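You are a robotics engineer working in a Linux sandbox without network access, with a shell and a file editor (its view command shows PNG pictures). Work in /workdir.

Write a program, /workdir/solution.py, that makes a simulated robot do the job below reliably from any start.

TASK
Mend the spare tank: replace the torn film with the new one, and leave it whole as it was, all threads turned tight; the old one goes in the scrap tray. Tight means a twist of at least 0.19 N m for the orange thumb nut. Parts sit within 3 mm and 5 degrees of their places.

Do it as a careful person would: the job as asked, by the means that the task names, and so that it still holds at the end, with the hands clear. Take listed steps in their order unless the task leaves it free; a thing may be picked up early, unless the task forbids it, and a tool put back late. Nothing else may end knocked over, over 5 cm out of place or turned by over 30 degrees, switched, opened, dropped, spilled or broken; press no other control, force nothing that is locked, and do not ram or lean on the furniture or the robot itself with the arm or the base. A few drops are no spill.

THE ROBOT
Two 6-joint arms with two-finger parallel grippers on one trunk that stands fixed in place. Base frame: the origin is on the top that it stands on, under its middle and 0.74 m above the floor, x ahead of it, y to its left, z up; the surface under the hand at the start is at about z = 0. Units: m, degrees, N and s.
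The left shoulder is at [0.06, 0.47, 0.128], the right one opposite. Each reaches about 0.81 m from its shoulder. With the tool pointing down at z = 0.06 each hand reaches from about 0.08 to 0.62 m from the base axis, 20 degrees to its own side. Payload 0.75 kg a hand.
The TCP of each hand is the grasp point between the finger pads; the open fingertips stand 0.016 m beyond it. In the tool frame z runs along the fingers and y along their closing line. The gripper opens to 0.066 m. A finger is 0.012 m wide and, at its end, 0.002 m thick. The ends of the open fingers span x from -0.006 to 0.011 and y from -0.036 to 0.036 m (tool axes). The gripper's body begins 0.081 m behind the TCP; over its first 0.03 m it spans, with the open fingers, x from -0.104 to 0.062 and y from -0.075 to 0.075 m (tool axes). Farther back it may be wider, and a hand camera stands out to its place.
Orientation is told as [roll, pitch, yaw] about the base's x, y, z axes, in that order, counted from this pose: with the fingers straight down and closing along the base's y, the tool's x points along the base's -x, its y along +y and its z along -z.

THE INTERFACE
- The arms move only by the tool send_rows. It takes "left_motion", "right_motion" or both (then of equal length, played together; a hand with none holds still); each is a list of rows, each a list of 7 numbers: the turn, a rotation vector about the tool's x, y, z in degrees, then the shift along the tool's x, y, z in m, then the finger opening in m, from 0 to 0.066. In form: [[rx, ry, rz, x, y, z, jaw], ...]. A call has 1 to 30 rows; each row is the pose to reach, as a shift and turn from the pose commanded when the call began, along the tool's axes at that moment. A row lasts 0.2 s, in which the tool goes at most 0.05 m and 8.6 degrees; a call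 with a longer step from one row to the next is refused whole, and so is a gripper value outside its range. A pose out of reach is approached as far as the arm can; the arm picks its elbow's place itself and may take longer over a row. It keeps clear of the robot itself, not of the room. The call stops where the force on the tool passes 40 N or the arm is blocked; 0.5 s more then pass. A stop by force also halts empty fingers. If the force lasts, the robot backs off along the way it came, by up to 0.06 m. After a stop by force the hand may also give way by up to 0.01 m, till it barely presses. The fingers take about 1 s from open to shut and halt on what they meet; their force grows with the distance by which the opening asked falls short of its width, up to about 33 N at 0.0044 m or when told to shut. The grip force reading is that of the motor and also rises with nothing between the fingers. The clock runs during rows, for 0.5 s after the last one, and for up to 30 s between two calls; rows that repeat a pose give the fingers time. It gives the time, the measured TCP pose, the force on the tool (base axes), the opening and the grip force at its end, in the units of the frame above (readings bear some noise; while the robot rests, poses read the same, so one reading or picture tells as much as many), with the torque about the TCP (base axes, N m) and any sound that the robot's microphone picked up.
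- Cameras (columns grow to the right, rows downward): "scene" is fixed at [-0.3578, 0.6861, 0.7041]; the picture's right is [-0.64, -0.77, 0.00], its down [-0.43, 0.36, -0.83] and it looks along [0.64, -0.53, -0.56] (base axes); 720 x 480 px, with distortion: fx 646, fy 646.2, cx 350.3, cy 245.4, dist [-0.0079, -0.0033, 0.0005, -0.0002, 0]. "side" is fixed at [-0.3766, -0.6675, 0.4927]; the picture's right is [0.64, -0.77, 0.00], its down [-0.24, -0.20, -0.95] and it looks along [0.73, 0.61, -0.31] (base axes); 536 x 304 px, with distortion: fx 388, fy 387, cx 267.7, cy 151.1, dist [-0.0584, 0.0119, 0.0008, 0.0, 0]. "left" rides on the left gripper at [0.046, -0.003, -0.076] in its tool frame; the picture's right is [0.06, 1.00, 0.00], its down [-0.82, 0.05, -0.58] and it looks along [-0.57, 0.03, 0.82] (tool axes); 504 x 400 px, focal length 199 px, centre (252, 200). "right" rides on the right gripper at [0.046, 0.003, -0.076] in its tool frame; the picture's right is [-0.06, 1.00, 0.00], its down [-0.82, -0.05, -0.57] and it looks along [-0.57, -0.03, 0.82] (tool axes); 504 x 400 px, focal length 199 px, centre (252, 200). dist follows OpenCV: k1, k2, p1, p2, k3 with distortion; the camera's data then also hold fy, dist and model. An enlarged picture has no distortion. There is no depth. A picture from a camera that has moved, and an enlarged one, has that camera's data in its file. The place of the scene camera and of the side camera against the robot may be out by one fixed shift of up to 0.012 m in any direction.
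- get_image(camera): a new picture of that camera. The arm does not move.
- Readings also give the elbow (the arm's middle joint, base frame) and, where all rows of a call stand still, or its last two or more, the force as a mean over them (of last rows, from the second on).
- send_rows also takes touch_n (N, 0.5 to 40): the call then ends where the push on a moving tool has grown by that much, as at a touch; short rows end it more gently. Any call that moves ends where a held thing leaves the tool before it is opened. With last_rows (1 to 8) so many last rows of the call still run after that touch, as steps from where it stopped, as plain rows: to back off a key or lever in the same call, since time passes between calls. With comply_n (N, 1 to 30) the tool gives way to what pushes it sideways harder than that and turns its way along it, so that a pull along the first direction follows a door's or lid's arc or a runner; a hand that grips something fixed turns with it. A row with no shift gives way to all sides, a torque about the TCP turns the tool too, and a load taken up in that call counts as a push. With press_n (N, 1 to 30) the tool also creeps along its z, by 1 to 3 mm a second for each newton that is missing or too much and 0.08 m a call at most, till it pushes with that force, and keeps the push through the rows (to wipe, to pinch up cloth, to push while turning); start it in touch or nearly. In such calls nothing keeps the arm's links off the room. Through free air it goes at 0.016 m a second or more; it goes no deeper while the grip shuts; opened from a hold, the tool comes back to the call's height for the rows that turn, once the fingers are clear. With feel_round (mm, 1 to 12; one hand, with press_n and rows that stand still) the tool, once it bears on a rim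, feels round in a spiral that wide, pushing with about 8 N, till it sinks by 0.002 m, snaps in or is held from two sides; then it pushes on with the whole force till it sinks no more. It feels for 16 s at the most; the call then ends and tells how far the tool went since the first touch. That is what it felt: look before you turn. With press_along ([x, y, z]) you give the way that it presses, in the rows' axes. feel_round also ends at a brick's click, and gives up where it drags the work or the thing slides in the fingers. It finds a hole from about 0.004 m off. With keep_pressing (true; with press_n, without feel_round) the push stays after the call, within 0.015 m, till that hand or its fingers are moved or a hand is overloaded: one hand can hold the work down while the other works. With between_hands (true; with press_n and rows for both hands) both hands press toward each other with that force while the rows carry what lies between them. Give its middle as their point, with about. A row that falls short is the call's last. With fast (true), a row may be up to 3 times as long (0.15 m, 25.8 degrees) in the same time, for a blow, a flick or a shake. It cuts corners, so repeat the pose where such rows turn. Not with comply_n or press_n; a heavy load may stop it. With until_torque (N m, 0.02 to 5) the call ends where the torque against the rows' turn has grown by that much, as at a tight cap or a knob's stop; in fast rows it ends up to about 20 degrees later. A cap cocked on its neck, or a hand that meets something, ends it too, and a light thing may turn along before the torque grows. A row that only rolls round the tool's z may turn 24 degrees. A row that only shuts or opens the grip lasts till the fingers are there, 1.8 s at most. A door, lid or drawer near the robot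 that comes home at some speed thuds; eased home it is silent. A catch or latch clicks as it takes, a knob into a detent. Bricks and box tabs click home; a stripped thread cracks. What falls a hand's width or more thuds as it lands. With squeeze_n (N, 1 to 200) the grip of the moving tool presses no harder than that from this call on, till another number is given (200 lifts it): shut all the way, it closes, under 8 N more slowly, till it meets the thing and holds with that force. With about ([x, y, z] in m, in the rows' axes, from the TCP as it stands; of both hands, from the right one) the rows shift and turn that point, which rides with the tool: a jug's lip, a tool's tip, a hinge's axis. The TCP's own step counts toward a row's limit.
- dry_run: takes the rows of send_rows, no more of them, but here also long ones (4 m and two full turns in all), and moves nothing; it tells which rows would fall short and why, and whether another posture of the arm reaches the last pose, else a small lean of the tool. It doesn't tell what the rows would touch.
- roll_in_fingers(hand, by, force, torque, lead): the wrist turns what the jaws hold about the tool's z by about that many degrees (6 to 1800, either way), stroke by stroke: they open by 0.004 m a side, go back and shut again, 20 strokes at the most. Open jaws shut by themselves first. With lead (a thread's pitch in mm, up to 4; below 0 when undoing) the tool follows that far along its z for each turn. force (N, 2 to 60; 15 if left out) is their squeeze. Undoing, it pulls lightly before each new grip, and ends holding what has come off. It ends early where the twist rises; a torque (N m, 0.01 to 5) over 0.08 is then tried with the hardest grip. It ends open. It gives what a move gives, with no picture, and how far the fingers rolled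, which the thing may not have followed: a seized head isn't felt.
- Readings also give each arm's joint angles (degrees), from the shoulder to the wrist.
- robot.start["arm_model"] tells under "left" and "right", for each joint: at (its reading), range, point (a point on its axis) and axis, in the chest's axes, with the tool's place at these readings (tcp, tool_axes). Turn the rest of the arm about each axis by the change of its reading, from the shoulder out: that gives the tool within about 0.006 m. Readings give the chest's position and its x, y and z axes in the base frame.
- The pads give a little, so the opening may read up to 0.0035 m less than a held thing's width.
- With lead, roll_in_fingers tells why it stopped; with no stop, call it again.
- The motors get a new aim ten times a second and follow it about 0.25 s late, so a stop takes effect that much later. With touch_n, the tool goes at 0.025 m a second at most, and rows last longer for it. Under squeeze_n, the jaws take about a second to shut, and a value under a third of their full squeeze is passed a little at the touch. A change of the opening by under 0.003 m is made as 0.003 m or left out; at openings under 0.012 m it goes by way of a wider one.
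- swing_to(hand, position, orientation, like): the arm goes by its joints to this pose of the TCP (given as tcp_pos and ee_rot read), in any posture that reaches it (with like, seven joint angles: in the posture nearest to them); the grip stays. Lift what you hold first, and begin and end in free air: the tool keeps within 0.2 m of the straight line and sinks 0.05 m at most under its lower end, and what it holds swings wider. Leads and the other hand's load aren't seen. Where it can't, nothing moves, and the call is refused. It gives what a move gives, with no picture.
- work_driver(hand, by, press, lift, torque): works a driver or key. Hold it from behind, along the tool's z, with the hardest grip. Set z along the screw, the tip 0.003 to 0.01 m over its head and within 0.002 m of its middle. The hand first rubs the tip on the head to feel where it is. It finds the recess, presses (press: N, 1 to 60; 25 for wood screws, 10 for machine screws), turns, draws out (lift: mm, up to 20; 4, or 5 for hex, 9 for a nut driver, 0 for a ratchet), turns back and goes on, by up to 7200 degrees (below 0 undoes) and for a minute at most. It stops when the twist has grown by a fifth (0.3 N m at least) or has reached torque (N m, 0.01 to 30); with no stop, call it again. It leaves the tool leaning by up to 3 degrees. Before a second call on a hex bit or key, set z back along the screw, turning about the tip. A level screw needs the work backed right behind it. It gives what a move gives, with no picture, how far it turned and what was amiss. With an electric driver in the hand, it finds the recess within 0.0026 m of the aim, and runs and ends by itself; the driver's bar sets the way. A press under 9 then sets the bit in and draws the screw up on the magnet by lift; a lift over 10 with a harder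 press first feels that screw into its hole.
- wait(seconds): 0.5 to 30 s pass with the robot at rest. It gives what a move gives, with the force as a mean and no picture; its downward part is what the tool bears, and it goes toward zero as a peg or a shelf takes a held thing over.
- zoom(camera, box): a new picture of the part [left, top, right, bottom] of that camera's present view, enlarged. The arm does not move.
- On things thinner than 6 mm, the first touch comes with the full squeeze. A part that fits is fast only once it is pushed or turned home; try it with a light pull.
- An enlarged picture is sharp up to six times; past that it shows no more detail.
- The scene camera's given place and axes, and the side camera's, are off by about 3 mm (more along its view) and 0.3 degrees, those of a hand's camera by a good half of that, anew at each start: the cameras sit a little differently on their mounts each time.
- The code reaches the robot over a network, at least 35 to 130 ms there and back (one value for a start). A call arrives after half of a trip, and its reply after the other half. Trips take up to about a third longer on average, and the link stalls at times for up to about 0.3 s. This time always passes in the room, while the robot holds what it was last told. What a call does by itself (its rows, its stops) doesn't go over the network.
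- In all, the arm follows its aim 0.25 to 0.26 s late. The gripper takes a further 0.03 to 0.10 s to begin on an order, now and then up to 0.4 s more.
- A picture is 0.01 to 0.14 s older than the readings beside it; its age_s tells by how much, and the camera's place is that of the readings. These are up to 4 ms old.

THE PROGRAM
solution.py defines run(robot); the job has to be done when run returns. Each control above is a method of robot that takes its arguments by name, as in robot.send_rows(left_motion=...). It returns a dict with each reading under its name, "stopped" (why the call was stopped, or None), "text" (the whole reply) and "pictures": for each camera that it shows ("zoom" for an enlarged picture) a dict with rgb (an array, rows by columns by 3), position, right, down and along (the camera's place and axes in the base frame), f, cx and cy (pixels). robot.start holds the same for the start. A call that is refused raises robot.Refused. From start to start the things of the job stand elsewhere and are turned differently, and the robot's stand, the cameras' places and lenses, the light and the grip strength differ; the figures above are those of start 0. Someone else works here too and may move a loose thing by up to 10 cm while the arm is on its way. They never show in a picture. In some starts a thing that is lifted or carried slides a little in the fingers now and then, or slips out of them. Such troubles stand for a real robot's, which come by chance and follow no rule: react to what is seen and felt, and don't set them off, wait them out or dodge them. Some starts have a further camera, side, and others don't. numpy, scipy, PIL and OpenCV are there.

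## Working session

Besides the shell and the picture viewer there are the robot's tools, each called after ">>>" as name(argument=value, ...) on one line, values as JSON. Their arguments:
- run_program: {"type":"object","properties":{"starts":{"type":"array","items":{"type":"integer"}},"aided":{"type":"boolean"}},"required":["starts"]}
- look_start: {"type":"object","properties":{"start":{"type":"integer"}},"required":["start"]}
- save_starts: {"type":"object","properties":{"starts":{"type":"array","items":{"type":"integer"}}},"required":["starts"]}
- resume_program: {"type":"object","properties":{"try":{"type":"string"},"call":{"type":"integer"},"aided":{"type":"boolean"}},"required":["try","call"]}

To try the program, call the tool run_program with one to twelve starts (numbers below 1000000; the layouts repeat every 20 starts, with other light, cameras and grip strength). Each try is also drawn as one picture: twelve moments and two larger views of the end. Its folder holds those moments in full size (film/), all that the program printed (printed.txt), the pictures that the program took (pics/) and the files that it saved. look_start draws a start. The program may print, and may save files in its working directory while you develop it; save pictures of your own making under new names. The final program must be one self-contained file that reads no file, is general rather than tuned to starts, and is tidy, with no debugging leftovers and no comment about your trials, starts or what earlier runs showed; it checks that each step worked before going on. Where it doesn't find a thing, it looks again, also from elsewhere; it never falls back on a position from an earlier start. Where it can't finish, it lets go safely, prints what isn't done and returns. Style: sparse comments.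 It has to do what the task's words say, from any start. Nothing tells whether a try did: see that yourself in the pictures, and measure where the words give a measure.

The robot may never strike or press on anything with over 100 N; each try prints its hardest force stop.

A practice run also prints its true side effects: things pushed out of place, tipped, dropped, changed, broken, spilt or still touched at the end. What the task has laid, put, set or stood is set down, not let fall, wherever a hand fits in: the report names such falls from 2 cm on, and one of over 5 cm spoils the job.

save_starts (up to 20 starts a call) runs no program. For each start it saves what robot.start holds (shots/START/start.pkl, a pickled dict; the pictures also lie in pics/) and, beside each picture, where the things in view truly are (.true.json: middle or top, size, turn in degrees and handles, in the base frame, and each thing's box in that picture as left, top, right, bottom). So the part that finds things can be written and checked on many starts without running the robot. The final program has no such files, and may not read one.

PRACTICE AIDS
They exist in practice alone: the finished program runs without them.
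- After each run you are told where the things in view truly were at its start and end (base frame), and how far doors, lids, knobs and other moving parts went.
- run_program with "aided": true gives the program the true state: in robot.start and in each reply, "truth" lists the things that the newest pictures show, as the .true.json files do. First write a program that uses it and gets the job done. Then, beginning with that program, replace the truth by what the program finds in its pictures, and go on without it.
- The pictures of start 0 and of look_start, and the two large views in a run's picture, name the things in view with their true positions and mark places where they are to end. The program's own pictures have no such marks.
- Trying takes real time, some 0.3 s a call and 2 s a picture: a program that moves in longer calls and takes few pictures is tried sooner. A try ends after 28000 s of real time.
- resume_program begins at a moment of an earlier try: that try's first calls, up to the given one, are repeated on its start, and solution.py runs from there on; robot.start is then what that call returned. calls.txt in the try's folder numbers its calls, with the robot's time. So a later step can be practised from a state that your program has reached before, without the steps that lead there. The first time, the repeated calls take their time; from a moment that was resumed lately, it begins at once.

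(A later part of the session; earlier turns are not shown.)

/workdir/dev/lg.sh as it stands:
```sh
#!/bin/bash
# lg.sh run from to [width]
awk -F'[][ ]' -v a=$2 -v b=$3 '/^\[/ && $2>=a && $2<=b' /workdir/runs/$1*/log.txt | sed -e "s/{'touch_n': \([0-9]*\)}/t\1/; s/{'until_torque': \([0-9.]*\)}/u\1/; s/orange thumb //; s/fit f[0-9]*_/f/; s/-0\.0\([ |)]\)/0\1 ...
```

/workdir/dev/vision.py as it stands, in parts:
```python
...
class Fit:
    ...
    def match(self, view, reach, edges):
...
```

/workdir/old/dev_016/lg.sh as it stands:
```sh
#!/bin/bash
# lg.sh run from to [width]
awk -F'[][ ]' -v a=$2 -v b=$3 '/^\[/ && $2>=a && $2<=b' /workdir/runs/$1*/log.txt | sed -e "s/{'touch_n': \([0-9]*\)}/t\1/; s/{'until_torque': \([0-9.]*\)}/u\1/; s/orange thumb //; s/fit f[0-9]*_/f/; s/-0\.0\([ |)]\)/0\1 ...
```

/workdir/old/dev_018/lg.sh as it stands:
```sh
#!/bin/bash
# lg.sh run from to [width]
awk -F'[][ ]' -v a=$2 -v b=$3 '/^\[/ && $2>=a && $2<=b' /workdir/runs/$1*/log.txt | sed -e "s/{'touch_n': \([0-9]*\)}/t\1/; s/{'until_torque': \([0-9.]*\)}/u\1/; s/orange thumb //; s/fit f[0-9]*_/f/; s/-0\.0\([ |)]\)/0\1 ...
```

>>> run_program(starts=[73,74,75,76,77,78], aided=true)

```text
start 73: the program ran to its end; ended at 1075 s after 691 calls; force stops 0; side effects: none; picture: runs/019_start73/film.png
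truly, at the start (base frame, m): new film middle [0.418, -0.237, 0.018], turned 143.0 degrees; red gasket middle [0.29, 0.11, 0.021], turned -90.0 degrees; black tank rim middle [0.29, 0.11, 0.025], turned -90.0 degrees; orange thumb nut middle [0.241, 0.186, 0.042], turned -90.0 degrees; orange thumb nut middle [0.241, 0.035, 0.042], turned -90.0 degrees; orange thumb nut middle [0.338, 0.186, 0.042], turned -90.0 degrees; orange thumb nut middle [0.338, 0.035, 0.042], turned -90.0 degrees; torn film middle [0.29, 0.11, 0.018], turned -90.0 degrees; scrap top [0.415, 0.48, 0.004], turned -90.0 degrees; steel bottom plate middle [0.29, 0.11, 0.024], turned -90.0 degrees; leaflet middle [0.55, 0.111, 0.133], turned -92.0 degrees; wooden rest middle [0.4, -0.23, 0.004], turned -90.0 degrees; scrap tray middle [0.415, 0.48, 0.015], turned -90.0 degrees
truly, at the end (base frame, m): new film middle [0.418, -0.237, 0.018], turned 143.0 degrees; red gasket middle [0.301, 0.117, 0.028], turned -98.0 degrees; black tank rim middle [0.301, 0.117, 0.032], turned -98.0 degrees; orange thumb nut middle [0.264, 0.198, 0.049], turned -98.0 degrees; orange thumb nut middle [0.269, 0.068, 0.024], turned 159.0 degrees; orange thumb nut middle [0.36, 0.185, 0.049], turned -99.0 degrees; orange thumb nut middle [0.338, 0.035, 0.049], turned -98.0 degrees; torn film middle [0.301, 0.117, 0.025], turned -98.0 degrees; scrap top [0.415, 0.48, 0.004], turned -90.0 degrees; scrap tray middle [0.415, 0.48, 0.015], turned -90.0 degrees; wooden rest middle [0.4, -0.23, 0.004], turned -90.0 degrees; steel bottom plate middle [0.301, 0.117, 0.031], turned -98.0 degrees; leaflet middle [0.55, 0.111, 0.133], turned -92.0 degrees
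Trying again: the nut slipped out of the fingers.
Trying again: the nut slipped out of the fingers.
Trying again: the nut slipped out of the fingers.
Trying again: the nut slipped out of the fingers.
Trying again: the nut slipped out of the fingers.
Trying again: the nut does not go over the studs.
Trying again: the nut slipped out of the fingers.
Stopped: the nut was not found. Not done: on, clear.

start 74: the program ran to its end; ended at 385 s after 224 calls; force stops 0; side effects: none; picture: runs/019_start74/film.png
truly, at the start (base frame, m): new film middle [0.152, -0.276, 0.01], turned -38.0 degrees; red gasket middle [0.19, 0.06, 0.021], turned -90.0 degrees; black tank rim middle [0.19, 0.06, 0.025], turned -90.0 degrees; orange thumb nut middle [0.141, 0.136, 0.042], turned -90.0 degrees; orange thumb nut middle [0.142, -0.015, 0.042], turned -90.0 degrees; orange thumb nut middle [0.238, 0.136, 0.042], turned -90.0 degrees; orange thumb nut middle [0.239, -0.015, 0.042], turned -90.0 degrees; torn film middle [0.19, 0.06, 0.018], turned -90.0 degrees; scrap top [0.315, 0.43, 0.004], turned -90.0 degrees; leaflet middle [0.451, 0.064, 0.133], turned -88.0 degrees; wooden rest middle [0.3, -0.28, 0.004], turned -90.0 degrees; steel bottom plate middle [0.19, 0.06, 0.024], turned -90.0 degrees; scrap tray middle [0.315, 0.43, 0.015], turned -90.0 degrees
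truly, at the end (base frame, m): new film middle [0.152, -0.276, 0.01], turned -38.0 degrees; red gasket middle [0.19, 0.06, 0.021], turned -90.0 degrees; black tank rim middle [0.19, 0.06, 0.025], turned -90.0 degrees; orange thumb nut middle [0.142, 0.135, 0.042], turned -90.0 degrees; orange thumb nut middle [0.141, -0.016, 0.042], turned -90.0 degrees; orange thumb nut middle [0.239, 0.135, 0.042], turned -90.0 degrees; orange thumb nut middle [0.267, 0.031, 0.008], turned -127.0 degrees; torn film middle [0.19, 0.06, 0.018], turned -90.0 degrees; scrap top [0.315, 0.43, 0.004], turned -90.0 degrees; wooden rest middle [0.3, -0.28, 0.004], turned -90.0 degrees; scrap tray middle [0.315, 0.43, 0.015], turned -90.0 degrees; steel bottom plate middle [0.19, 0.06, 0.024], turned -90.0 degrees; leaflet middle [0.451, 0.064, 0.133], turned -88.0 degrees
Trying again: the nut slipped out of the fingers.
Trying again: the nut is not where it was.
Trying again: the fingers do not get round the nut.
Trying again: the nut is not where it was.
Trying again: the nut is not where it was.
Trying again: the nut is not where it was.
Trying again: the nut is not where it was.
Trying again: the fingers do not get round the nut.
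Stopped: the nut keeps getting away. Not done: off, on, clear.

start 75: the program ran to its end; ended at 563 s after 315 calls; force stops 0; side effects: none; picture: runs/019_start75/film.png
truly, at the start (base frame, m): new film middle [0.229, -0.33, 0.016], turned -29.0 degrees; red gasket middle [0.19, 0.06, 0.021], turned -90.0 degrees; black tank rim middle [0.19, 0.06, 0.025], turned -90.0 degrees; orange thumb nut middle [0.141, 0.136, 0.042], turned -90.0 degrees; orange thumb nut middle [0.142, -0.015, 0.042], turned -90.0 degrees; orange thumb nut middle [0.238, 0.136, 0.042], turned -90.0 degrees; orange thumb nut middle [0.239, -0.015, 0.042], turned -90.0 degrees; torn film middle [0.19, 0.06, 0.018], turned -90.0 degrees; scrap top [0.315, 0.43, 0.004], turned -90.0 degrees; leaflet middle [0.397, 0.045, 0.133], turned -97.0 degrees; steel bottom plate middle [0.19, 0.06, 0.024], turned -90.0 degrees; wooden rest middle [0.315, -0.286, 0.004], turned -108.0 degrees; scrap tray middle [0.315, 0.43, 0.015], turned -90.0 degrees
truly, at the end (base frame, m): new film middle [0.229, -0.33, 0.016], turned -29.0 degrees; red gasket middle [0.19, 0.06, 0.021], turned -90.0 degrees; black tank rim middle [0.19, 0.06, 0.025], turned -90.0 degrees; orange thumb nut middle [0.141, 0.136, 0.042], turned -90.0 degrees; orange thumb nut middle [0.097, -0.129, 0.013], turned 134.0 degrees; orange thumb nut middle [0.238, 0.136, 0.042], turned -90.0 degrees; orange thumb nut middle [0.239, -0.015, 0.042], turned -90.0 degrees; torn film middle [0.19, 0.06, 0.018], turned -90.0 degrees; scrap top [0.315, 0.43, 0.004], turned -90.0 degrees; wooden rest middle [0.315, -0.286, 0.004], turned -108.0 degrees; scrap tray middle [0.315, 0.43, 0.015], turned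 -90.0 degrees; steel bottom plate middle [0.19, 0.06, 0.024], turned -90.0 degrees; leaflet middle [0.397, 0.045, 0.133], turned -97.0 degrees
Trying again: the nut slipped out of the fingers.
Trying again: the nut slipped out of the fingers.
Trying again: the nut slipped out of the fingers.
Trying again: the nut was not found.
solution.py:1691: UserWarning: Gimbal lock detected. Setting third angle to zero since it is not possible to uniquely determine all angles.
  L('fit', name, who, ' '.join('%s %d/%d' % (p.name[:4], m, e) + (' ' + P6(self.motion(i) @ p.T) if e and (np.abs(self.x[i]).max() > .25 or self.held[i]) else '') for i, (p, m, e) in enumerate(zip(self.parts, self.matched, self.expected)) if e), 'arm', self.x[-1].round(2) if self.arm else '')
Stopped: the nut was not found. Not done: off, on, clear.

start 76: the program ran to its end; ended at 279 s after 136 calls; force stops 0; side effects: none; picture: runs/019_start76/film.png
truly, at the start (base frame, m): new film middle [0.207, -0.18, 0.014], turned -118.0 degrees; red gasket middle [0.19, 0.06, 0.021], turned -90.0 degrees; black tank rim middle [0.19, 0.06, 0.025], turned -90.0 degrees; orange thumb nut middle [0.141, 0.136, 0.042], turned -90.0 degrees; orange thumb nut middle [0.142, -0.015, 0.042], turned -90.0 degrees; orange thumb nut middle [0.238, 0.136, 0.042], turned -90.0 degrees; orange thumb nut middle [0.239, -0.015, 0.042], turned -90.0 degrees; torn film middle [0.19, 0.06, 0.018], turned -90.0 degrees; scrap top [0.315, 0.43, 0.004], turned -90.0 degrees; leaflet middle [0.453, 0.06, 0.133], turned -90.0 degrees; scrap tray middle [0.315, 0.43, 0.015], turned -90.0 degrees; steel bottom plate middle [0.19, 0.06, 0.024], turned -90.0 degrees; wooden rest middle [0.3, -0.28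, 0.004], turned -90.0 degrees
truly, at the end (base frame, m): new film middle [0.207, -0.18, 0.014], turned -118.0 degrees; red gasket middle [0.19, 0.06, 0.021], turned -90.0 degrees; black tank rim middle [0.19, 0.06, 0.025], turned -90.0 degrees; orange thumb nut middle [0.141, 0.135, 0.042], turned -90.0 degrees; orange thumb nut middle [0.039, -0.037, 0.013], turned 44.0 degrees; orange thumb nut middle [0.238, 0.136, 0.042], turned -90.0 degrees; orange thumb nut middle [0.239, -0.015, 0.042], turned -90.0 degrees; torn film middle [0.19, 0.06, 0.018], turned -90.0 degrees; scrap top [0.315, 0.43, 0.004], turned -90.0 degrees; wooden rest middle [0.3, -0.28, 0.004], turned -90.0 degrees; scrap tray middle [0.315, 0.43, 0.015], turned -90.0 degrees; steel bottom plate middle [0.19, 0.06, 0.024], turned -90.0 degrees; leaflet middle [0.453, 0.06, 0.133], turned -90.0 degrees
Trying again: the nut slipped out of the fingers.
Trying again: the nut slipped out of the fingers.
Trying again: the nut slipped out of the fingers.
Stopped: the right arm has no clear way. Not done: off, on, clear.

start 77: the program ran to its end; ended at 602 s after 351 calls; force stops 0; side effects: none; picture: runs/019_start77/film.png
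truly, at the start (base frame, m): new film middle [0.187, -0.276, 0.01], turned -42.0 degrees; red gasket middle [0.29, 0.06, 0.021], turned -90.0 degrees; black tank rim middle [0.29, 0.06, 0.025], turned -90.0 degrees; orange thumb nut middle [0.241, 0.136, 0.042], turned -90.0 degrees; orange thumb nut middle [0.241, -0.015, 0.042], turned -90.0 degrees; orange thumb nut middle [0.338, 0.136, 0.042], turned -90.0 degrees; orange thumb nut middle [0.338, -0.015, 0.042], turned -90.0 degrees; torn film middle [0.29, 0.06, 0.018], turned -90.0 degrees; scrap top [0.415, 0.43, 0.004], turned -90.0 degrees; scrap tray middle [0.415, 0.43, 0.015], turned -90.0 degrees; steel bottom plate middle [0.29, 0.06, 0.024], turned -90.0 degrees; wooden rest middle [0.4, -0.28, 0.004], turned -90.0 degrees; leaflet middle [0.529, 0.056, 0.133], turned -86.0 degrees
truly, at the end (base frame, m): new film middle [0.187, -0.276, 0.01], turned -42.0 degrees; red gasket middle [0.29, 0.06, 0.021], turned -90.0 degrees; black tank rim middle [0.29, 0.06, 0.025], turned -90.0 degrees; orange thumb nut middle [0.242, 0.135, 0.042], turned -90.0 degrees; orange thumb nut middle [0.241, -0.016, 0.042], turned -90.0 degrees; orange thumb nut middle [0.339, 0.135, 0.042], turned -90.0 degrees; orange thumb nut middle [0.224, -0.099, 0.014], turned 47.0 degrees; torn film middle [0.29, 0.06, 0.018], turned -90.0 degrees; scrap top [0.415, 0.43, 0.004], turned -90.0 degrees; wooden rest middle [0.4, -0.28, 0.004], turned -90.0 degrees; scrap tray middle [0.415, 0.43, 0.015], turned -90.0 degrees; steel bottom plate middle [0.29, 0.06, 0.024], turned -90.0 degrees
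Trying again: the nut slipped out of the fingers.
Trying again: the nut slipped out of the fingers.
Trying again: the nut was not found.
Stopped: the nut was not found. Not done: off, on, clear.

start 78: the program ran to its end; ended at 396 s after 229 calls; force stops 0; side effects: none; picture: runs/019_start78/film.png
truly, at the start (base frame, m): new film middle [0.118, -0.207, 0.01], turned -148.0 degrees; red gasket middle [0.19, 0.06, 0.021], turned -90.0 degrees; black tank rim middle [0.19, 0.06, 0.025], turned -90.0 degrees; orange thumb nut middle [0.141, 0.136, 0.042], turned -90.0 degrees; orange thumb nut middle [0.141, -0.015, 0.042], turned -90.0 degrees; orange thumb nut middle [0.238, 0.136, 0.042], turned -90.0 degrees; orange thumb nut middle [0.238, -0.015, 0.042], turned -90.0 degrees; torn film middle [0.19, 0.06, 0.018], turned -90.0 degrees; scrap top [0.315, 0.43, 0.004], turned -90.0 degrees; leaflet middle [0.424, 0.028, 0.133], turned -88.0 degrees; steel bottom plate middle [0.19, 0.06, 0.024], turned -90.0 degrees; scrap tray middle [0.315, 0.43, 0.015], turned -90.0 degrees; wooden rest middle [0.3, -0.28, 0.004], turned -90.0 degrees
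truly, at the end (base frame, m): new film middle [0.118, -0.207, 0.01], turned -148.0 degrees; red gasket middle [0.19, 0.06, 0.021], turned -90.0 degrees; black tank rim middle [0.19, 0.06, 0.025], turned -90.0 degrees; orange thumb nut middle [-0.093, 0.251, 0.014], turned -77.0 degrees; orange thumb nut middle [0.141, -0.016, 0.042], turned -90.0 degrees; orange thumb nut middle [0.238, 0.135, 0.042], turned -90.0 degrees; orange thumb nut middle [0.238, -0.016, 0.042], turned -90.0 degrees; torn film middle [0.19, 0.06, 0.018], turned -90.0 degrees; scrap top [0.315, 0.43, 0.004], turned -90.0 degrees; wooden rest middle [0.3, -0.28, 0.004], turned -90.0 degrees; scrap tray middle [0.315, 0.43, 0.015], turned -90.0 degrees; steel bottom plate middle [0.19, 0.06, 0.024], turned -90.0 degrees; leaflet middle [0.424, 0.028, 0.133], turned -88.0 degrees
Trying again: the nut slipped out of the fingers.
Trying again: the nut was not found.
Stopped: the nut was not found. Not done: off, on, clear.
```

```bash
cd /workdir; cat > dev/ks.py <<'EOF'
import sys,re,glob
# key lines of a run, with the truth of things that are not at their first place
for d in sorted(glob.glob('/workdir/runs/%s*'%sys.argv[1])):
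    print('==',d[-11:]); last=None; lo,hi=(int(sys.argv[2]),int(sys.argv[3])) if len(sys.argv)>3 else (0,1e9); pend=None; best=[]
    def flush():
        global best
        if best:
            n,t=max(best); print('   ',t,'of',len(best))
        best=[]
    for l in open(d+'/log.txt'):
        m=re.match(r'\[(\d+) (\d+)s\] +(.*)',l)
        if not m or not lo<=int(m[1])<=hi: continue
        n,t=m[1],m[3]
        if t.startswith('TRUTH'):
            if 'nut' in t:
                ps=[p for p in re.findall(r'\((\S+) (\S+) (\S+) y(\S+) t(\S+)\)',t) if not(p[2] in('42','43') and p[4]=='0')]
                if ps: pend='nut '+' '.join('(%s %s %s y%s t%s)'%p for p in ps)
            continue
        f=re.match(r'fit f\d+_(\d+) best_fit<confirm (\S+) (\d+)/(\d+) ?(.*) arm',t)
        if f: best.append((int(f[3])/(int(f[4])+8),'%s confirm f%s %s %s/%s %s'%(n,f[1],f[2],f[3],f[4],f[5]))); continue
        flush()
        if re.match('DROP|TROUBLE|RELAY|CARRY|STEP|GAVE',t):
            print(n,t[:200],'| true',pend)
EOF
python3 dev/ks.py 019_start73; python3 dev/ks.py 019_start74
```

```text
== 019_start73
0 STEP prepare | true None
    18 confirm f022 tray 192/200  of 9
    29 confirm f043 new 633/641  of 2
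29 STEP off | true None
29 CARRY nut left 0.1912448721166036 (241.2 39.7 54.0|-0.0 -0.0 -120.0) | true None
61 DROP (261.2 159.6 109.0|0.0 -40.0 -170.4) | true nut (252 159 93 y-150 t39)
64 TROUBLE the nut slipped out of the fingers | true nut (303 108 18 y-115 t180)
    70 confirm f053 nut 70/79 (301.7 112.1 23.4|0.2 0.7 0.1) of 22
70 RELAY left 2.8365349358524097 (301.7 112.1 23.4|0.2 0.7 0.1) (296.6 107.7 24.8|0.0 37.0 -138.0) to (138.4 112.1 16.8|-67.2 45.9 106.1) (138.9 112.0 23.7|0.0 -37.0 0.0) 105.6298071262121 | true nut (303 108 18 y-115 t180)
    94 confirm f080 nut 58/80 (114.8 110.9 -0.3|0.7 0.4 -0.0) of 22
94 CARRY nut left -0.043823322219157704 (114.9 110.7 18.7|0.0 0.8 -60.0) | true nut (122 109 8 y148 t0)
104 DROP (365.4 288.7 96.1|0.0 0.0 -62.9) | true nut (361 295 84 y128 t1)
106 TROUBLE the nut slipped out of the fingers | true nut (402 294 8 y44 t180)
    112 confirm f108 nut 61/80 (406.2 286.4 15.0|-0.3 -0.3 -0.0) of 22
112 RELAY left 1.8363518664267544 (406.2 286.4 15.0|-0.3 -0.3 -0.0) (404.3 280.0 20.1|0.0 -37.0 72.4) to (387.9 297.6 16.9|-73.5 16.8 5.2) (388.0 300.7 24.7|0.0 37.0 90.0) 105.81226171741118 | true nut (402 294 8 y44 t180)
    137 confirm f156 nut 23/27 (376.6 303.2 14.5|-4.6 89.4 -93.4) of 22
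137 RELAY left 0.27861596434873787 (376.6 303.2 14.5|4.6 -89.4 86.6) (376.9 286.6 23.4|0.0 -37.0 91.2) to (380.0 290.7 1.6|0.0 -15.5 90.0) (380.0 294.6 20.0|0.0 37.0 90.0) 15.451336096049939 | true nut (374 307 14 y1 t90)
    160 confirm f165 nut 63/79 (370.3 293.0 0.4|0.6 0.7 0.0) of 22
160 CARRY nut left -0.03266537679514466 (370.5 292.8 19.4|-0.3 0.9 -60.0) | true nut (368 305 8 y-47 t0)
173 DROP (232.9 304.8 128.2|0.0 0.0 -53.1) | true nut (235 317 119 y-38 t2)
175 TROUBLE the nut slipped out of the fingers | true nut (252 318 14 y-83 t90)
    181 confirm f204 nut 51/85 (244.6 303.2 14.1|3.0 -88.5 3.1) of 22
181 RELAY left 0.3501648873457223 (244.6 303.2 14.1|3.0 -88.5 3.1) (261.1 305.0 22.7|0.0 -37.0 -174.0) to (241.9 301.9 1.8|0.0 17.4 45.1) (239.3 299.3 20.1|-0.0 37.0 -135.0) 17.449351427332996 | true nut (252 318 14 y-83 t90)
    212 confirm f224 nut 64/79 (234.2 291.1 -0.3|-0.9 1.1 -0.0) of 22
212 CARRY nut left -0.022891920305280523 (234.6 291.4 18.7|-0.2 1.5 30.0) | true nut (238 309 8 y-1 t0)
241 DROP (387.5 222.8 109.3|0.0 -55.0 54.0) | true nut (389 237 101 y6 t55)
244 TROUBLE the nut slipped out of the fingers | true nut (389 237 101 y6 t55)
    250 confirm f256 nut 61/79 (434.0 269.8 14.0|-0.6 -0.3 -0.0) of 22
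250 RELAY left 2.2795584415649808 (434.0 269.8 14.0|0.6 0.3 180.0) (428.0 267.0 19.0|0.0 -37.0 24.0) to (387.9 297.6 16.9|55.0 -61.3 -147.8) (388.0 300.6 24.7|0.0 37.0 90.0) 105.99886158050586 | true nut (389 237 101 y6 t55)
    281 confirm f304 nut 61/78 (390.7 306.4 12.0|-1.3 89.2 -90.8) of 22
281 RELAY left 0.44350966907063283 (390.7 306.4 12.0|-1.3 89.2 -90.8) (390.8 289.7 21.0|0.0 37.0 -89.6) to (388.0 290.6 1.6|-0.0 15.2 -90.0) (388.0 294.6 20.0|-0.0 -37.0 -90.0) 15.24923941068321 | true nut (392 319 14 y2 t90)
    311 confirm f316 nut 57/77 (382.9 296.9 -0.6|-0.4 -1.2 0.0) of 22
311 CARRY nut left -0.008655531369719215 (382.5 297.0 18.4|0.8 -0.9 -60.0) | true nut (379 319 8 y-42 t0)
335 DROP (229.3 237.9 129.5|0.0 40.0 -62.4) | true nut (235 263 115 y-39 t40)
338 TROUBLE the nut slipped out of the fingers | true nut (210 336 8 y-130 t0)
    344 confirm f350 nut 33/77 (232.4 167.7 15.4|-2.0 32.9 45.0) of 22
    353 confirm f369 nut 56/79 (203.1 313.7 -0.1|-1.5 -0.6 -0.0) of 22
353 CARRY nut left -0.019066530452591816 (202.9 314.2 18.8|-0.2 -1.6 -60.0) | true nut (210 336 8 y-130 t0)
382 STEP on | true nut (212 328 8 y-131 t0)
382 CARRY nut left -0.06052012722358991 (205.6 311.8 19.0|0.0 -0.0 -60.0) | true nut (212 328 8 y-131 t0)
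508 TROUBLE the nut does not go over the studs | true nut (247 45 51 y-131 t2)
    516 confirm f439 nut 22/79 (242.0 45.2 48.5|-1.2 0.4 -0.0) of 22
    525 confirm f461 nut 24/80 (243.0 46.0 48.2|-1.2 0.7 -0.0) of 22
    530 confirm f482 nut 58/79 (330.9 170.8 35.3|-4.1 2.9 -0.1) of 22
530 CARRY nut left 0.11639392748588091 (331.9 172.2 54.3|2.9 4.1 90.1) | true nut (262 57 18 y167 t0)
542 TROUBLE the nut slipped out of the fingers | true nut (264 198 49 y-98 t0) (360 185 49 y-99 t0) (338 35 49 y-98 t0)
    548 confirm f511 nut 36/79 (259.5 62.0 13.6|-0.7 -1.3 0.0) of 22
    557 confirm f539 nut 37/77 (264.7 61.3 14.5|4.8 28.8 179.8) of 22
    562 confirm f564 nut 21/78 (368.4 180.2 4.3|0.2 32.3 -45.0) of 22
    565 confirm f592 nut 32/79 (376.2 150.4 15.4|0.3 88.1 149.9) of 22
    570 confirm f614 nut 23/79 (381.2 171.6 13.6|-0.5 88.4 148.8) of 22
    573 confirm f624 nut 24/79 (354.6 159.3 11.3|-2.1 34.5 45.0) of 22
    582 confirm f648 nut 43/79 (264.4 55.8 12.6|3.0 33.0 135.0) of 22
    585 confirm f671 nut 42/79 (264.9 58.6 13.1|-0.9 33.2 -179.9) of 22
    590 confirm f700 nut 12/48 (366.3 159.4 13.0|0.7 87.5 91.2) of 22
    601 confirm f716 nut 37/79 (264.7 65.9 11.6|-1.8 32.5 -135.0) of 22
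    606 confirm f747 nut 31/77 (384.9 175.9 15.4|-0.1 85.6 -179.3) of 22
    609 confirm f766 nut 10/26 (364.0 157.0 13.7|-3.1 -89.6 96.3) of 22
    618 confirm f787 nut 6/33  of 22
    622 confirm f800 nut 20/79 (-6.4 -632.3 4.0|-1.2 33.1 45.0) of 22
    637 confirm f836 nut 16/82 (670.1 -796.2 14.7|-1.3 89.3 -150.2) of 22
    642 confirm f859 nut 10/52 (660.3 -791.9 13.5|-1.1 88.7 -118.9) of 22
    650 confirm f869 nut 36/77 (265.0 61.1 14.0|4.8 28.4 179.8) of 22
    664 confirm f892 nut 42/79 (262.6 70.5 12.2|-1.4 32.7 -135.0) of 22
    667 confirm f915 nut 44/80 (259.3 70.0 11.5|-1.6 32.2 -90.0) of 22
    676 confirm f929 nut 28/77 (260.7 50.9 11.3|-5.7 -1.6 0.1) of 22
    679 confirm f957 nut 37/77 (265.2 62.0 13.3|3.5 29.3 179.8) of 22
690 GAVE UP Traceback (most recent call last): | true nut (264 198 49 y-98 t0) (269 68 24 y159 t0) (360 185 49 y-99 t0) (338 35 49 y-98 t0)
== 019_start74
0 STEP prepare | true None
    18 confirm f022 tray 195/202  of 9
    29 confirm f043 new 767/777  of 2
29 STEP off | true None
29 CARRY nut right 0.18987600139984984 (244.9 -18.6 54.0|-0.0 0.0 30.0) | true None
53 DROP (270.8 29.0 114.5|0.0 0.0 -38.1) | true nut (267 31 105 y-127 t0)
55 TROUBLE the nut slipped out of the fingers | true nut (267 31 8 y-127 t0)
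    62 confirm f052 nut 43/79 (271.0 27.5 -0.6|0.0 0.1 -0.0) of 22
    71 confirm f074 nut 44/79 (271.1 27.4 -0.3|0.1 0.2 -0.1) of 22
71 CARRY nut right 0.951862447923938 (271.2 27.4 18.7|0.1 0.2 -0.1) | true nut (267 31 8 y-127 t0)
74 TROUBLE the nut is not where it was | true nut (267 31 8 y-127 t0)
    80 confirm f098 nut 42/79 (271.4 27.4 -0.5|0.2 -0.2 -0.0) of 22
    89 confirm f120 nut 43/79 (271.4 27.4 -0.6|0.2 0.1 -0.0) of 22
    94 confirm f142 nut 45/79 (271.7 26.9 0.8|0.5 -0.0 -0.0) of 22
94 CARRY nut right 0.9510259979502406 (271.7 26.7 19.8|-0.0 -0.5 90.0) | true nut (267 31 8 y-127 t0)
119 TROUBLE the fingers do not get round the nut | true nut (267 31 8 y-127 t0)
    126 confirm f178 nut 42/76 (278.5 27.2 3.4|0.7 31.3 180.0) of 22
    135 confirm f194 nut 41/79 (271.3 27.4 -0.4|0.2 0.3 0.0) of 22
    140 confirm f216 nut 42/79 (271.5 27.7 -0.2|0.1 0.1 -0.0) of 22
    149 confirm f239 nut 50/77 (271.1 27.7 17.4|-0.6 -7.4 0.1) of 22
149 RELAY right 2.736753571881626 (271.1 27.7 17.4|-0.6 -7.4 0.1) (277.9 23.8 21.0|0.0 -37.0 145.1) to (275.4 -126.5 15.6|-73.3 -54.8 -145.1) (275.9 -127.9 24.0|0.0 37.0 -45.0) 99.56813303301173 | true nut (267 31 8 y-127 t0)
158 TROUBLE the nut is not where it was | true nut (267 31 8 y-127 t0)
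    166 confirm f270 nut 44/77 (278.3 27.3 3.2|0.3 30.4 180.0) of 22
166 CARRY nut right 0.9585183124337623 (271.2 27.4 18.0|0.2 -1.0 30.0) | true nut (267 31 8 y-127 t0)
169 TROUBLE the nut is not where it was | true nut (267 31 8 y-127 t0)
    175 confirm f288 nut 45/79 (271.5 27.4 -1.0|0.1 -0.2 0.0) of 22
175 CARRY nut right 0.9496385864208535 (271.4 27.4 18.0|-0.0 -0.2 30.0) | true nut (267 31 8 y-127 t0)
178 TROUBLE the nut is not where it was | true nut (267 31 8 y-127 t0)
    184 confirm f312 nut 44/79 (271.8 27.4 -0.6|0.5 -0.5 0.0) of 22
184 CARRY nut right 0.9560005882217196 (271.7 27.3 18.4|0.2 -0.6 30.0) | true nut (267 31 8 y-127 t0)
187 TROUBLE the nut is not where it was | true nut (267 31 8 y-127 t0)
    193 confirm f342 nut 43/77 (278.4 27.1 3.2|0.3 30.2 180.0) of 22
193 RELAY left 1.0000000142295609 (278.4 27.1 3.2|-0.3 -30.2 -0.0) (269.9 27.1 22.3|0.0 18.5 179.5) to (212.0 -120.0 0.0|-0.0 -0.0 90.4) (212.0 -117.8 20.8|0.0 -11.7 -90.0) 8.537736462515939e-07 | true nut (267 31 8 y-127 t0)
216 TROUBLE the fingers do not get round the nut | true nut (267 31 8 y-127 t0)
    222 confirm f366 nut 76/79 (273.8 26.5 1.5|-0.6 0.3 0.0) of 22
222 GAVE UP Traceback (most recent call last): | true nut (267 31 8 y-127 t0)
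```

```bash
cd /workdir; dev/lg.sh 019_start73 382 425 250 | grep -v TRUTH
```

```text
[382 654s] f401 <genexpr><sight stop 0/72 torn 0/133 gask 0/75 rim 158/619 nut 4/73 nut 1/84 nut 5/75 nut 70/79 (205.6 311.8 0|0.0 0 -180.0) arm [-1.96 -1.09 -0.8 0.06 0.08 -0.3 ]
[382 654s] f402 <genexpr><sight stop 0/72 torn 0/131 gask 0/75 rim 159/621 nut 4/73 nut 1/84 nut 5/75 nut 70/79 (205.6 311.8 0|0.0 0 -180.0) arm [-1.97 -1.09 -0.8 0.06 0.1 -0.29]
[382 654s] STEP on
[382 654s] CARRY nut left -0.06052012722358991 (205.6 311.8 19.0|0.0 0 -60.0)
[383 657s] send l 5 [217.9 323.7 92.5] [-0.1 0.8 -55.5] F [0.8 -0.1 -1.3] Tz 0.02 op 40.6 0 rise<travel
[384 658s] send l 3 [213.6 328.8 92.1] [-1.3 2.7 -56.0] F [1.0 -1.4 -0.5] Tz 0.04 op 40.6 0 travel<approach
[385 658s] f403 <genexpr><sight stop 0/80 torn 0/75 gask 0/40 rim 168/592 (289.7 116.4 15.0|0 0 0.4) nut 0/87 nut 6/73 nut 1/67 nut 58/80 (205.3 310.3 0|0.0 0 180.0) arm [-0.62 -1.24 -0.71 0.56 -0.19 -0.07]
[385 658s] f404 <genexpr><sight stop 0/80 torn 0/75 gask 0/40 rim 169/592 (289.7 116.4 15.0|0 0 0.4) nut 0/87 nut 6/73 nut 1/67 nut 58/80 (205.3 310.3 0|0.0 0 180.0) arm [-0.62 -1.24 -0.71 0.56 -0.19 -0.07]
[386 661s] send l 6 [211. 326.2 43.2] [-1.1 3.6 -56.4] F [0.6 0.8 0.5] Tz -0.07 op 40.6 0.1 settle<approach
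[387 662s] send l 3 [210.7 325.4 45.8] [-1.0 2.9 -56.1] F [1.6 -1.7 -0.6] Tz -0.07 op 40.6 0.1 settle<approach
[388 663s] send l 3 [210.9 327.3 42.8] [-0.8 3.8 -56.0] F [-0.3 -0.1 0.2] Tz 0.01 op 40.6 0 settle<approach
[389 665s] send l 3 [212.2 326.6 46. ] [-1.0 2.9 -55.9] F [0.5 -1.3 -0.6] Tz 0 op 40.6 0 settle<approach
[390 665s] f405 <genexpr><sight stop 1/81 torn 0/143 gask 0/97 rim 111/673 nut 2/66 nut 0/84 nut 0/78 nut 64/80 (206.6 313.3 0|0.0 0 180.0) arm [-0.37 0.1 0.61 0.06 -0.11 -0.1 ]
[390 665s] f406 <genexpr><sight stop 1/81 torn 0/143 gask 0/97 rim 110/673 nut 2/66 nut 0/84 nut 0/78 nut 64/80 (206.6 313.2 0|0.0 0 180.0) arm [-0.38 0.14 0.63 0.06 -0.12 -0.11]
[391 667s] send l 3 [212.7 328.7 46.5] [-0.7 2.6 -55.9] F [1.2 -2.7 -0.1] Tz 0.03 op 40.6 0.1 settle<approach
[392 668s] send l 3 [211.6 331.1 42.6] [-1.0 4.0 -56.0] F [0.5 -0.3 0.5] Tz 0.03 op 40.6 0 settle<approach
[393 670s] send l 3 [211.5 328.8 46.5] [-0.8 2.9 -56.3] F [1.2 -0.5 -0.6] Tz 0.01 op 40.6 0.1 settle<approach
[394 671s] send l 3 [212. 330. 43.2] [-0.8 3.5 -56.1] F [0.6 -0.3 0.8] Tz 0 op 40.6 0.1 settle<approach
[395 671s] f407 <genexpr><sight stop 1/82 torn 0/145 gask 0/110 rim 109/662 nut 0/68 nut 2/82 nut 0/78 nut 66/79 (207.1 313.2 0.1|0.0 0 180.0) arm [-0.28 0.15 0.14 -0.02 -0.08 0.01]
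[395 671s] f408 <genexpr><sight stop 3/82 torn 0/145 gask 0/110 rim 111/663 nut 0/68 nut 2/82 nut 0/78 nut 65/79 (207.2 313.2 0.1|0.0 0 180.0) arm [-0.33 0.09 0.13 -0.02 -0.06 0.01]
[396 673s] send l 3 [212.4 328.9 46.7] [-0.9 2.6 -56.2] F [1.3 -1.1 -0.8] Tz 0.03 op 40.6 0.1 settle<approach
[397 674s] send l 3 [211.7 330.5 43.5] [-0.8 3.5 -56.2] F [0.1 0.7 0.9] Tz -0.04 op 40.6 0 settle<approach
[398 676s] send l 3 [211.7 328.3 46.8] [-0.8 2.7 -56.3] F [1.1 -2.2 0.0] Tz 0.04 op 40.6 0.1 settle<approach
[399 677s] send l 3 [211.9 329.7 43.6] [-0.8 3.5 -56.2] F [0.4 0.1 1.2] Tz -0.01 op 40.6 0.1 settle<approach
[400 677s] f409 <genexpr><sight stop 1/82 torn 0/147 gask 0/111 rim 120/671 nut 3/68 nut 1/82 nut 0/77 nut 68/79 (207.3 313.0 0.1|0.0 0 180.0) arm [-0.31 -0.05 0.14 -0.01 -0.06 0.08]
[400 677s] f410 <genexpr><sight stop 1/82 torn 0/147 gask 0/111 rim 120/671 nut 3/68 nut 1/82 nut 0/77 nut 68/79 (207.3 313.0 0.1|0.0 0 180.0) arm [-0.31 -0.05 0.14 -0.01 -0.06 0.08]
[401 679s] send l 3 [213.5 328.5 47. ] [-0.5 2.3 -56.0] F [0.9 -0.8 -1.5] Tz -0.06 op 40.6 0 settle<approach
[402 680s] send l 3 [211.3 329.2 44.1] [-0.7 3.3 -56.3] F [0.5 0.3 1.5] Tz 0.03 op 40.6 0 settle<approach
[403 682s] send l 3 [212.4 329.9 46.2] [-0.9 2.8 -55.9] F [0.6 -1.9 -0.7] Tz 0.04 op 40.6 0 settle<approach
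[404 683s] send l 3 [211.8 329.7 44.1] [-0.7 3.3 -55.8] F [-0.8 0.2 0.5] Tz 0.02 op 40.6 0.2 settle<approach
[405 685s] send l 9 t5 [212.8 328.7 19.2] [-0.7 3.3 -55.9] F [0.0 -0.9 1.7] Tz 0.01 op 40.6 0.1 lower<approach
[406 686s] send l 3 [213.5 328.6 21.8] [-0.7 2.6 -55.9] F [1.0 -1.3 -1.5] Tz 0.06 op 40.6 0 approach<carry
[407 688s] send l 2 [213.1 328.3 21.9] [-0.9 2.6 -55.9] F [1.0 -2.2 0.5] Tz 0.04 op 25.4 32.7 grip<take
[408 690s] send l 8 [213.8 328.2 42.5] [-0.9 2.7 -55.9] F [0.3 -0.3 -2.3] Tz 0 op 25.4 32.7 take<carry
[409 690s] f411 <genexpr><sight stop 0/35 torn 0/105 gask 0/91 rim 93/500 nut 3/68 nut 2/69 nut 0/52 nut 51/63 (208.9 314.2 20.5|0.3 0.3 -179.9) arm [0.07 0.17 -0.28 -0.03 0.05 0.11]
[410 692s] send l 6 [214.9 327.2 91.7] [-0.9 2.7 -55.9] F [0.2 0.4 -1.6] Tz -0.02 op 25.4 32.6 rise<travel
[411 695s] send l 13 [265.9 24.5 89.5] [0.0 3.1 -56.2] F [-1.3 3.1 0.0] Tz -0.03 op 25.4 32.9 travel<slip_on
[412 696s] send l 3 [265.6 28.9 81.1] [0.4 3.4 -56.2] F [2.2 -4.6 -0.9] Tz 0 op 25.4 33.0 settle<slip_on
[413 696s] f412 <genexpr><sight stop 0/58 plat 0/12 torn 3/57 gask 0/57 rim 91/433 nut 1/39 nut 54/60 (254.5 17.7 59.4|-0.1 0.2 179.7) arm [2.32 0.21 1.35 0.16 -0.21 -0.34]
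[414 696s] f413 <genexpr><sight stop 0/49 plat 0/13 torn 0/17 gask 0/10 rim 13/206 nut 54/63 (254.5 17.6 59.4|0.4 0.4 179.7) arm [0.09 -0.09 0.39 0.02 -0.02 -0.13]
[414 696s] OFFSET [13.4 -22.6 18.7]
[415 699s] send l 5 [252.9 50.9 74.3] [0.5 3.6 -56.1] F [1.6 -3.3 0.0] Tz -0.04 op 25.4 33.0 settle<slip_on
[416 700s] send l 3 [252.4 51.6 74.8] [0.3 3.1 -55.8] F [2.5 -3.4 -0.8] Tz -0.07 op 25.4 32.8 settle<slip_on
[417 701s] send l 3 [252.6 51.8 74.4] [0.3 3.4 -55.8] F [-1.7 3.2 -1.0] Tz 0.01 op 25.4 33.3 settle<slip_on
[418 702s] send l 3 [253.6 51.4 74.6] [0.4 3.3 -55.8] F [-0.1 0.6 0.3] Tz -0.01 op 25.4 32.8 settle<slip_on
[419 702s] f414 <genexpr><sight stop 0/54 torn 0/27 gask 0/13 rim 22/118 nut 54/63 (242.4 40.1 53.0|0.5 0.5 -179.9) arm [2.33 -0.02 0.52 0.1 -0.04 -0.49]
[419 702s] OFFSET [1.4 -0.2 12.2]
[420 704s] send l 3 [252.8 51.4 74.5] [0.3 3.3 -55.9] F [1.3 -3.7 0.2] Tz 0 op 25.4 32.8 settle<slip_on
[421 705s] send l 3 [251.7 51. 75.4] [0.2 3.1 -55.9] F [1.2 -2.6 -0.4] Tz 0 op 25.4 33.6 settle<slip_on
[422 706s] send l 3 [252.2 51.4 75. ] [0.4 3.2 -56.0] F [-1.6 1.6 0.1] Tz 0.04 op 25.4 33.2 settle<slip_on
[423 707s] send l 3 [252.4 51.2 75.1] [0.4 3.2 -56.0] F [-1.3 2.0 -0.1] Tz 0.04 op 25.4 32.9 settle<slip_on
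[424 707s] f415 <genexpr><sight stop 0/56 torn 0/29 gask 0/13 rim 20/119 nut 52/62 (241.2 39.9 53.5|0.6 0.5 179.9) arm [2.08 -0.57 0.57 0.03 -0.05 -0.24]
[424 707s] OFFSET [0.2 -0.4 12.7]
[425 709s] send l 6 t5 [253.4 50.5 66.5] [0.5 3.2 -56.0] F [0.3 0.6 0.6] Tz -0.05 op 25.4 33.2 STOP row 5 lower<is_on
```

```bash
cd /workdir; python3 dev/ks.py 019_start75; python3 dev/ks.py 019_start76;  python3 dev/ks.py 019_start77; python3 dev/ks.py 019_start78
```

```text
== 019_start75
0 STEP prepare | true None
    18 confirm f022 tray 193/199  of 9
    29 confirm f043 new 576/592 (227.3 -332.5 7.0|-4.0 -0.3 61.0) of 2
29 STEP off | true None
29 CARRY nut right 0.2023980693353443 (138.9 -18.8 54.0|-0.0 0.0 30.0) | true None
55 DROP (166.5 -140.2 129.4|-0.0 40.0 -25.3) | true nut (167 -132 122 y-122 t39)
58 TROUBLE the nut slipped out of the fingers | true nut (76 -66 8 y-164 t0)
    64 confirm f051 nut 57/79 (76.0 -70.5 -0.3|0.8 -0.4 -0.1) of 22
64 CARRY nut right 0.5430850488493926 (75.9 -70.8 18.7|0.8 -0.4 -0.1) | true nut (76 -66 8 y-164 t0)
81 DROP (187.4 -133.9 111.0|0.0 0.0 13.2) | true nut (192 -128 103 y-152 t1)
83 TROUBLE the nut slipped out of the fingers | true nut (196 -129 8 y-150 t0)
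    89 confirm f080 nut 64/79 (192.7 -131.1 0.0|-0.3 -0.7 -0.0) of 22
89 CARRY nut right -0.03904831835791821 (192.5 -131.0 19.0|-0.1 0.8 150.0) | true nut (196 -129 8 y-150 t0)
106 DROP (166.1 -80.8 96.7|0.0 -55.0 153.6) | true nut (163 -71 88 y-134 t55)
109 TROUBLE the nut slipped out of the fingers | true nut (163 -71 88 y-134 t55)
    115 confirm f110 nut 65/76 (59.7 -62.2 14.0|0.0 -0.0 -0.0) of 22
115 RELAY right 1.9557928065955774 (59.7 -62.2 14.0|0.0 -0.0 -0.0) (64.4 -66.8 19.2|0.0 -37.0 135.6) to (85.2 -126.8 16.9|-67.7 -43.4 119.3) (83.0 -129.0 24.7|0.0 37.0 -135.0) 105.99999066372239 | true nut (163 -71 88 y-134 t55)
    148 confirm f152 nut 19/68 (89.8 -141.5 13.0|-2.2 -89.3 59.1) of 22
    157 confirm f180 nut 15/53 (100.5 -128.5 13.5|2.7 87.8 -121.1) of 22
    162 confirm f195 nut 25/78 (88.2 -138.7 13.2|-5.3 88.4 30.7) of 22
    177 confirm f224 nut 9/46 (556.4 -827.7 13.4|-0.4 89.1 -119.6) of 22
    182 confirm f231 nut 14/82 (550.4 -843.0 5.3|1.2 34.2 45.0) of 22
    190 confirm f260 nut 20/49 (507.7 -677.6 13.3|-4.8 -89.2 -2.1) of 22
    194 confirm f284 nut 9/68 (434.4 -728.5 13.4|0.9 87.5 59.6) of 22
    215 confirm f310 nut 6/51 (520.9 -667.8 14.0|0.6 87.2 178.9) of 22
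223 TROUBLE the nut was not found | true nut (97 -129 13 y134 t90)
    229 confirm f317 nut 19/79 (100.8 -131.6 14.4|-0.3 -2.2 0.0) of 22
    238 confirm f349 nut 35/77 (89.3 -139.5 12.2|8.5 -88.1 30.5) of 22
    243 confirm f371 nut 19/78 (88.7 -139.4 13.1|2.0 -88.5 33.6) of 22
    258 confirm f389 nut 14/79 (557.4 -835.8 4.4|0.4 32.3 -134.9) of 22
    266 confirm f414 nut 20/49 (507.2 -677.6 13.3|-3.5 -89.0 -3.8) of 22
    270 confirm f444 nut 12/65 (448.7 -716.5 14.2|2.1 -87.5 -118.0) of 22
    285 confirm f464 nut 10/52 (525.2 -669.3 13.4|1.4 88.7 176.7) of 22
    296 confirm f480 nut 20/48 (507.0 -673.6 13.3|-3.3 -88.9 -4.4) of 22
    300 confirm f504 nut 9/63 (436.6 -729.2 13.3|0.9 87.8 59.5) of 22
    306 confirm f530 nut 10/52 (525.8 -669.4 13.3|2.6 88.9 177.6) of 22
314 GAVE UP Traceback (most recent call last): | true nut (97 -129 13 y134 t90)
== 019_start76
0 STEP prepare | true None
    18 confirm f023 tray 199/207  of 9
    29 confirm f044 new 802/809 (199.6 -188.8 4.4|-0.2 -4.7 -27.8) of 2
29 STEP off | true None
29 CARRY nut right 0.20457433228910446 (133.5 -23.8 54.0|-0.0 0.0 30.0) | true None
53 DROP (179.2 -144.4 98.0|0.0 -40.0 -10.7) | true nut (198 -141 89 y-112 t41)
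56 TROUBLE the nut slipped out of the fingers | true nut (206 -141 12 y-128 t4)
    62 confirm f052 nut 46/77 (198.1 -147.2 4.5|-1.0 -4.7 -0.1) of 22
62 CARRY nut right 0.43038752153760773 (196.5 -146.9 23.4|1.0 4.7 179.9) | true nut (206 -141 12 y-128 t4)
75 DROP (185.5 -112.6 112.7|0.0 -40.0 151.5) | true nut (181 -98 101 y-145 t41)
78 TROUBLE the nut slipped out of the fingers | true nut (107 -82 8 y5 t0)
    84 confirm f079 nut 67/79 (101.6 -91.2 -0.6|0.6 0.8 0.0) of 22
84 CARRY nut right -0.02062691619727628 (101.8 -91.4 18.4|0.2 1.0 -30.0) | true nut (107 -82 8 y5 t0)
98 DROP (71.5 -77.8 98.1|0.0 40.0 -35.5) | true nut (74 -63 94 y9 t40)
101 TROUBLE the nut slipped out of the fingers | true nut (39 -37 13 y44 t90)
136 GAVE UP Traceback (most recent call last): | true nut (39 -37 13 y44 t90)
== 019_start77
0 STEP prepare | true None
    18 confirm f022 tray 191/201  of 9
    29 confirm f043 new 634/641  of 2
29 STEP off | true None
29 CARRY nut right 0.18264854521376328 (343.7 -8.3 54.0|-0.0 -0.0 30.0) | true None
53 DROP (248.9 -66.5 116.2|0.0 0.0 -59.1) | true nut (245 -74 108 y-118 t0)
55 TROUBLE the nut slipped out of the fingers | true nut (220 -82 14 y-70 t90)
    61 confirm f069 nut 45/81 (231.5 -70.0 13.3|6.8 89.6 -152.8) of 22
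61 RELAY right 0.2595134587657235 (231.5 -70.0 13.3|-6.8 -89.6 27.2) (215.9 -75.8 22.1|0.0 -37.0 20.4) to (230.7 -104.0 1.6|-0.0 -15.6 0.1) (234.6 -104.0 20.0|-0.0 37.0 0.0) 15.570807525943401 | true nut (220 -82 14 y-70 t90)
    88 confirm f080 nut 60/79 (232.3 -103.1 -0.6|0.6 -0.6 -0.1) of 22
88 CARRY nut right -0.04027739401855954 (232.1 -103.3 18.4|0.2 -0.8 29.9) | true nut (228 -111 8 y-134 t0)
98 DROP (187.8 8.9 123.5|0.0 0.0 27.7) | true nut (184 2 111 y-137 t1)
100 TROUBLE the nut slipped out of the fingers | true nut (184 2 111 y-137 t1)
    108 confirm f108 nut 58/79 (208.1 -47.4 14.2|0.3 -0.0 -0.0) of 22
108 RELAY right 1.7691380410473199 (208.1 -47.4 14.2|-0.3 0.0 180.0) (202.0 -49.9 15.7|0.0 37.0 -157.5) to (218.8 -110.8 16.9|52.8 -62.6 78.7) (218.5 -110.5 23.7|0.0 -37.0 135.0) 106.14828246283919 | true nut (184 2 111 y-137 t1)
    136 confirm f150 nut 18/78 (237.9 -98.1 14.0|-10.9 -88.6 158.0) of 22
    145 confirm f171 nut 17/71 (234.2 -98.3 13.5|-1.1 88.3 122.0) of 22
    150 confirm f200 nut 18/79 (221.4 -87.0 12.8|1.1 88.5 -30.7) of 22
    158 confirm f220 nut 8/53 (470.5 -753.1 12.9|-0.4 89.9 -90.9) of 22
    161 confirm f238 nut 11/51 (531.3 -696.8 13.3|1.7 -89.6 150.1) of 22
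    166 confirm f266 nut 13/57 (488.5 -701.9 13.6|0.6 -88.6 -31.7) of 22
    169 confirm f286 nut 17/82 (541.3 -745.3 13.8|-0.2 -89.3 -90.5) of 22
    176 confirm f307 nut 10/32 (664.8 -843.1 13.3|-2.4 89.5 -121.1) of 22
    181 confirm f313 nut 13/50 (653.5 -859.0 2.3|-0.2 39.2 -0.0) of 22
    192 confirm f346 nut 25/49 (405.9 -214.0 13.6|0.1 86.7 90.1) of 22
    205 confirm f357 nut 13/45 (653.8 -859.0 2.6|-1.3 38.8 -0.0) of 22
    221 confirm f392 nut 10/51 (-70.3 -690.1 13.3|-0.8 -88.8 148.9) of 22
    224 confirm f416 nut 9/35 (-69.5 -739.1 13.3|-0.5 89.4 -149.5) of 22
    229 confirm f423 nut 13/50 (653.4 -859.1 2.3|-0.2 39.1 -0.0) of 22
236 TROUBLE the nut was not found | true nut (224 -99 14 y47 t90)
    242 confirm f458 nut 27/76 (238.6 -98.0 11.0|7.3 89.3 150.9) of 22
    251 confirm f480 nut 31/79 (238.0 -98.0 11.2|5.8 89.2 149.1) of 22
    256 confirm f502 nut 34/79 (237.8 -97.7 11.9|-1.1 89.4 140.5) of 22
    263 confirm f528 nut 9/72 (482.9 -758.2 13.9|-0.8 89.1 -89.2) of 22
    266 confirm f535 nut 16/73 (463.0 -697.3 5.6|1.0 38.6 90.1) of 22
    271 confirm f565 nut 11/73 (494.2 -775.1 13.0|-0.3 -88.3 58.1) of 22
    274 confirm f590 nut 17/37 (528.3 -702.2 13.3|-9.0 89.9 143.2) of 22
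    281 confirm f615 nut 10/48 (668.7 -843.7 13.4|-1.0 89.3 -119.0) of 22
    286 confirm f621 nut 13/50 (652.8 -859.2 1.7|-0.1 38.7 -0.0) of 22
    291 confirm f643 nut 13/50 (653.1 -859.1 2.0|-0.5 38.4 -0.0) of 22
    302 confirm f680 nut 16/77 (408.8 -207.3 13.3|0.5 89.4 -151.5) of 22
    315 confirm f687 nut 12/48 (653.9 -858.5 2.5|-1.3 38.7 -0.1) of 22
    331 confirm f717 nut 16/62 (-89.9 -685.1 13.2|1.0 86.7 0.5) of 22
    334 confirm f737 nut 14/77 (-95.8 -750.6 1.8|0.9 36.1 -90.0) of 22
    339 confirm f771 nut 11/66 (553.4 -675.6 12.7|-1.8 86.1 -57.4) of 22
    343 confirm f792 nut 7/78 (599.5 -732.8 14.1|-0.1 -89.9 -89.7) of 22
350 GAVE UP Traceback (most recent call last): | true nut (224 -99 14 y47 t90)
== 019_start78
0 STEP prepare | true None
    18 confirm f023 tray 194/201  of 9
    29 confirm f044 new 635/641  of 2
29 STEP off | true None
29 CARRY nut left 0.21685020581239944 (145.1 140.0 54.0|-0.0 0.0 -30.0) | true None
55 DROP (67.1 207.5 93.3|0.0 -40.0 167.0) | true nut (57 206 78 y-139 t39)
58 TROUBLE the nut slipped out of the fingers | true nut (-109 242 8 y-45 t180)
    70 confirm f054 nut 66/80 (-101.6 244.5 15.7|0.1 0.7 0.0) of 22
70 RELAY left 1.7553733861635439 (-101.6 244.5 15.7|0.1 0.7 0.0) (-108.3 245.6 17.1|0.0 37.0 170.5) to (-90.4 248.0 16.8|31.2 72.0 32.5) (-90.8 248.0 23.7|0.0 -37.0 180.0) 105.32240316981263 | true nut (-109 242 8 y-45 t180)
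    99 confirm f101 nut 28/83 (-79.2 255.0 12.1|9.3 -89.1 175.2) of 22
    108 confirm f123 nut 31/81 (-79.5 255.2 11.5|-0.1 -88.3 -176.7) of 22
    113 confirm f145 nut 25/80 (-79.2 255.0 12.1|3.8 -88.9 179.5) of 22
    146 confirm f161 nut 21/50 (523.6 -685.3 13.4|2.1 89.1 -2.7) of 22
    150 confirm f191 nut 7/44 (471.5 -727.4 13.4|-0.4 -88.4 -120.3) of 22
    159 confirm f197 nut 13/45 (572.7 -847.0 1.4|-1.3 38.5 -0.1) of 22
159 TROUBLE the nut was not found | true nut (-93 251 14 y-77 t90)
    166 confirm f233 nut 42/82 (-77.5 256.0 13.4|-5.9 88.7 -175.6) of 22
    175 confirm f255 nut 44/84 (-77.5 255.7 13.5|-6.1 88.6 -175.6) of 22
    180 confirm f277 nut 40/82 (-77.2 255.6 13.0|-6.2 88.7 -176.1) of 22
    214 confirm f285 nut 13/50 (572.7 -846.7 1.3|-0.9 38.8 -0.1) of 22
    219 confirm f307 nut 10/29 (578.3 -850.3 3.0|-1.8 37.0 -0.0) of 22
    228 confirm f329 nut 13/29 (572.8 -847.0 1.6|-1.0 38.8 -0.1) of 22
228 GAVE UP Traceback (most recent call last): | true nut (-93 251 14 y-77 t90)
```

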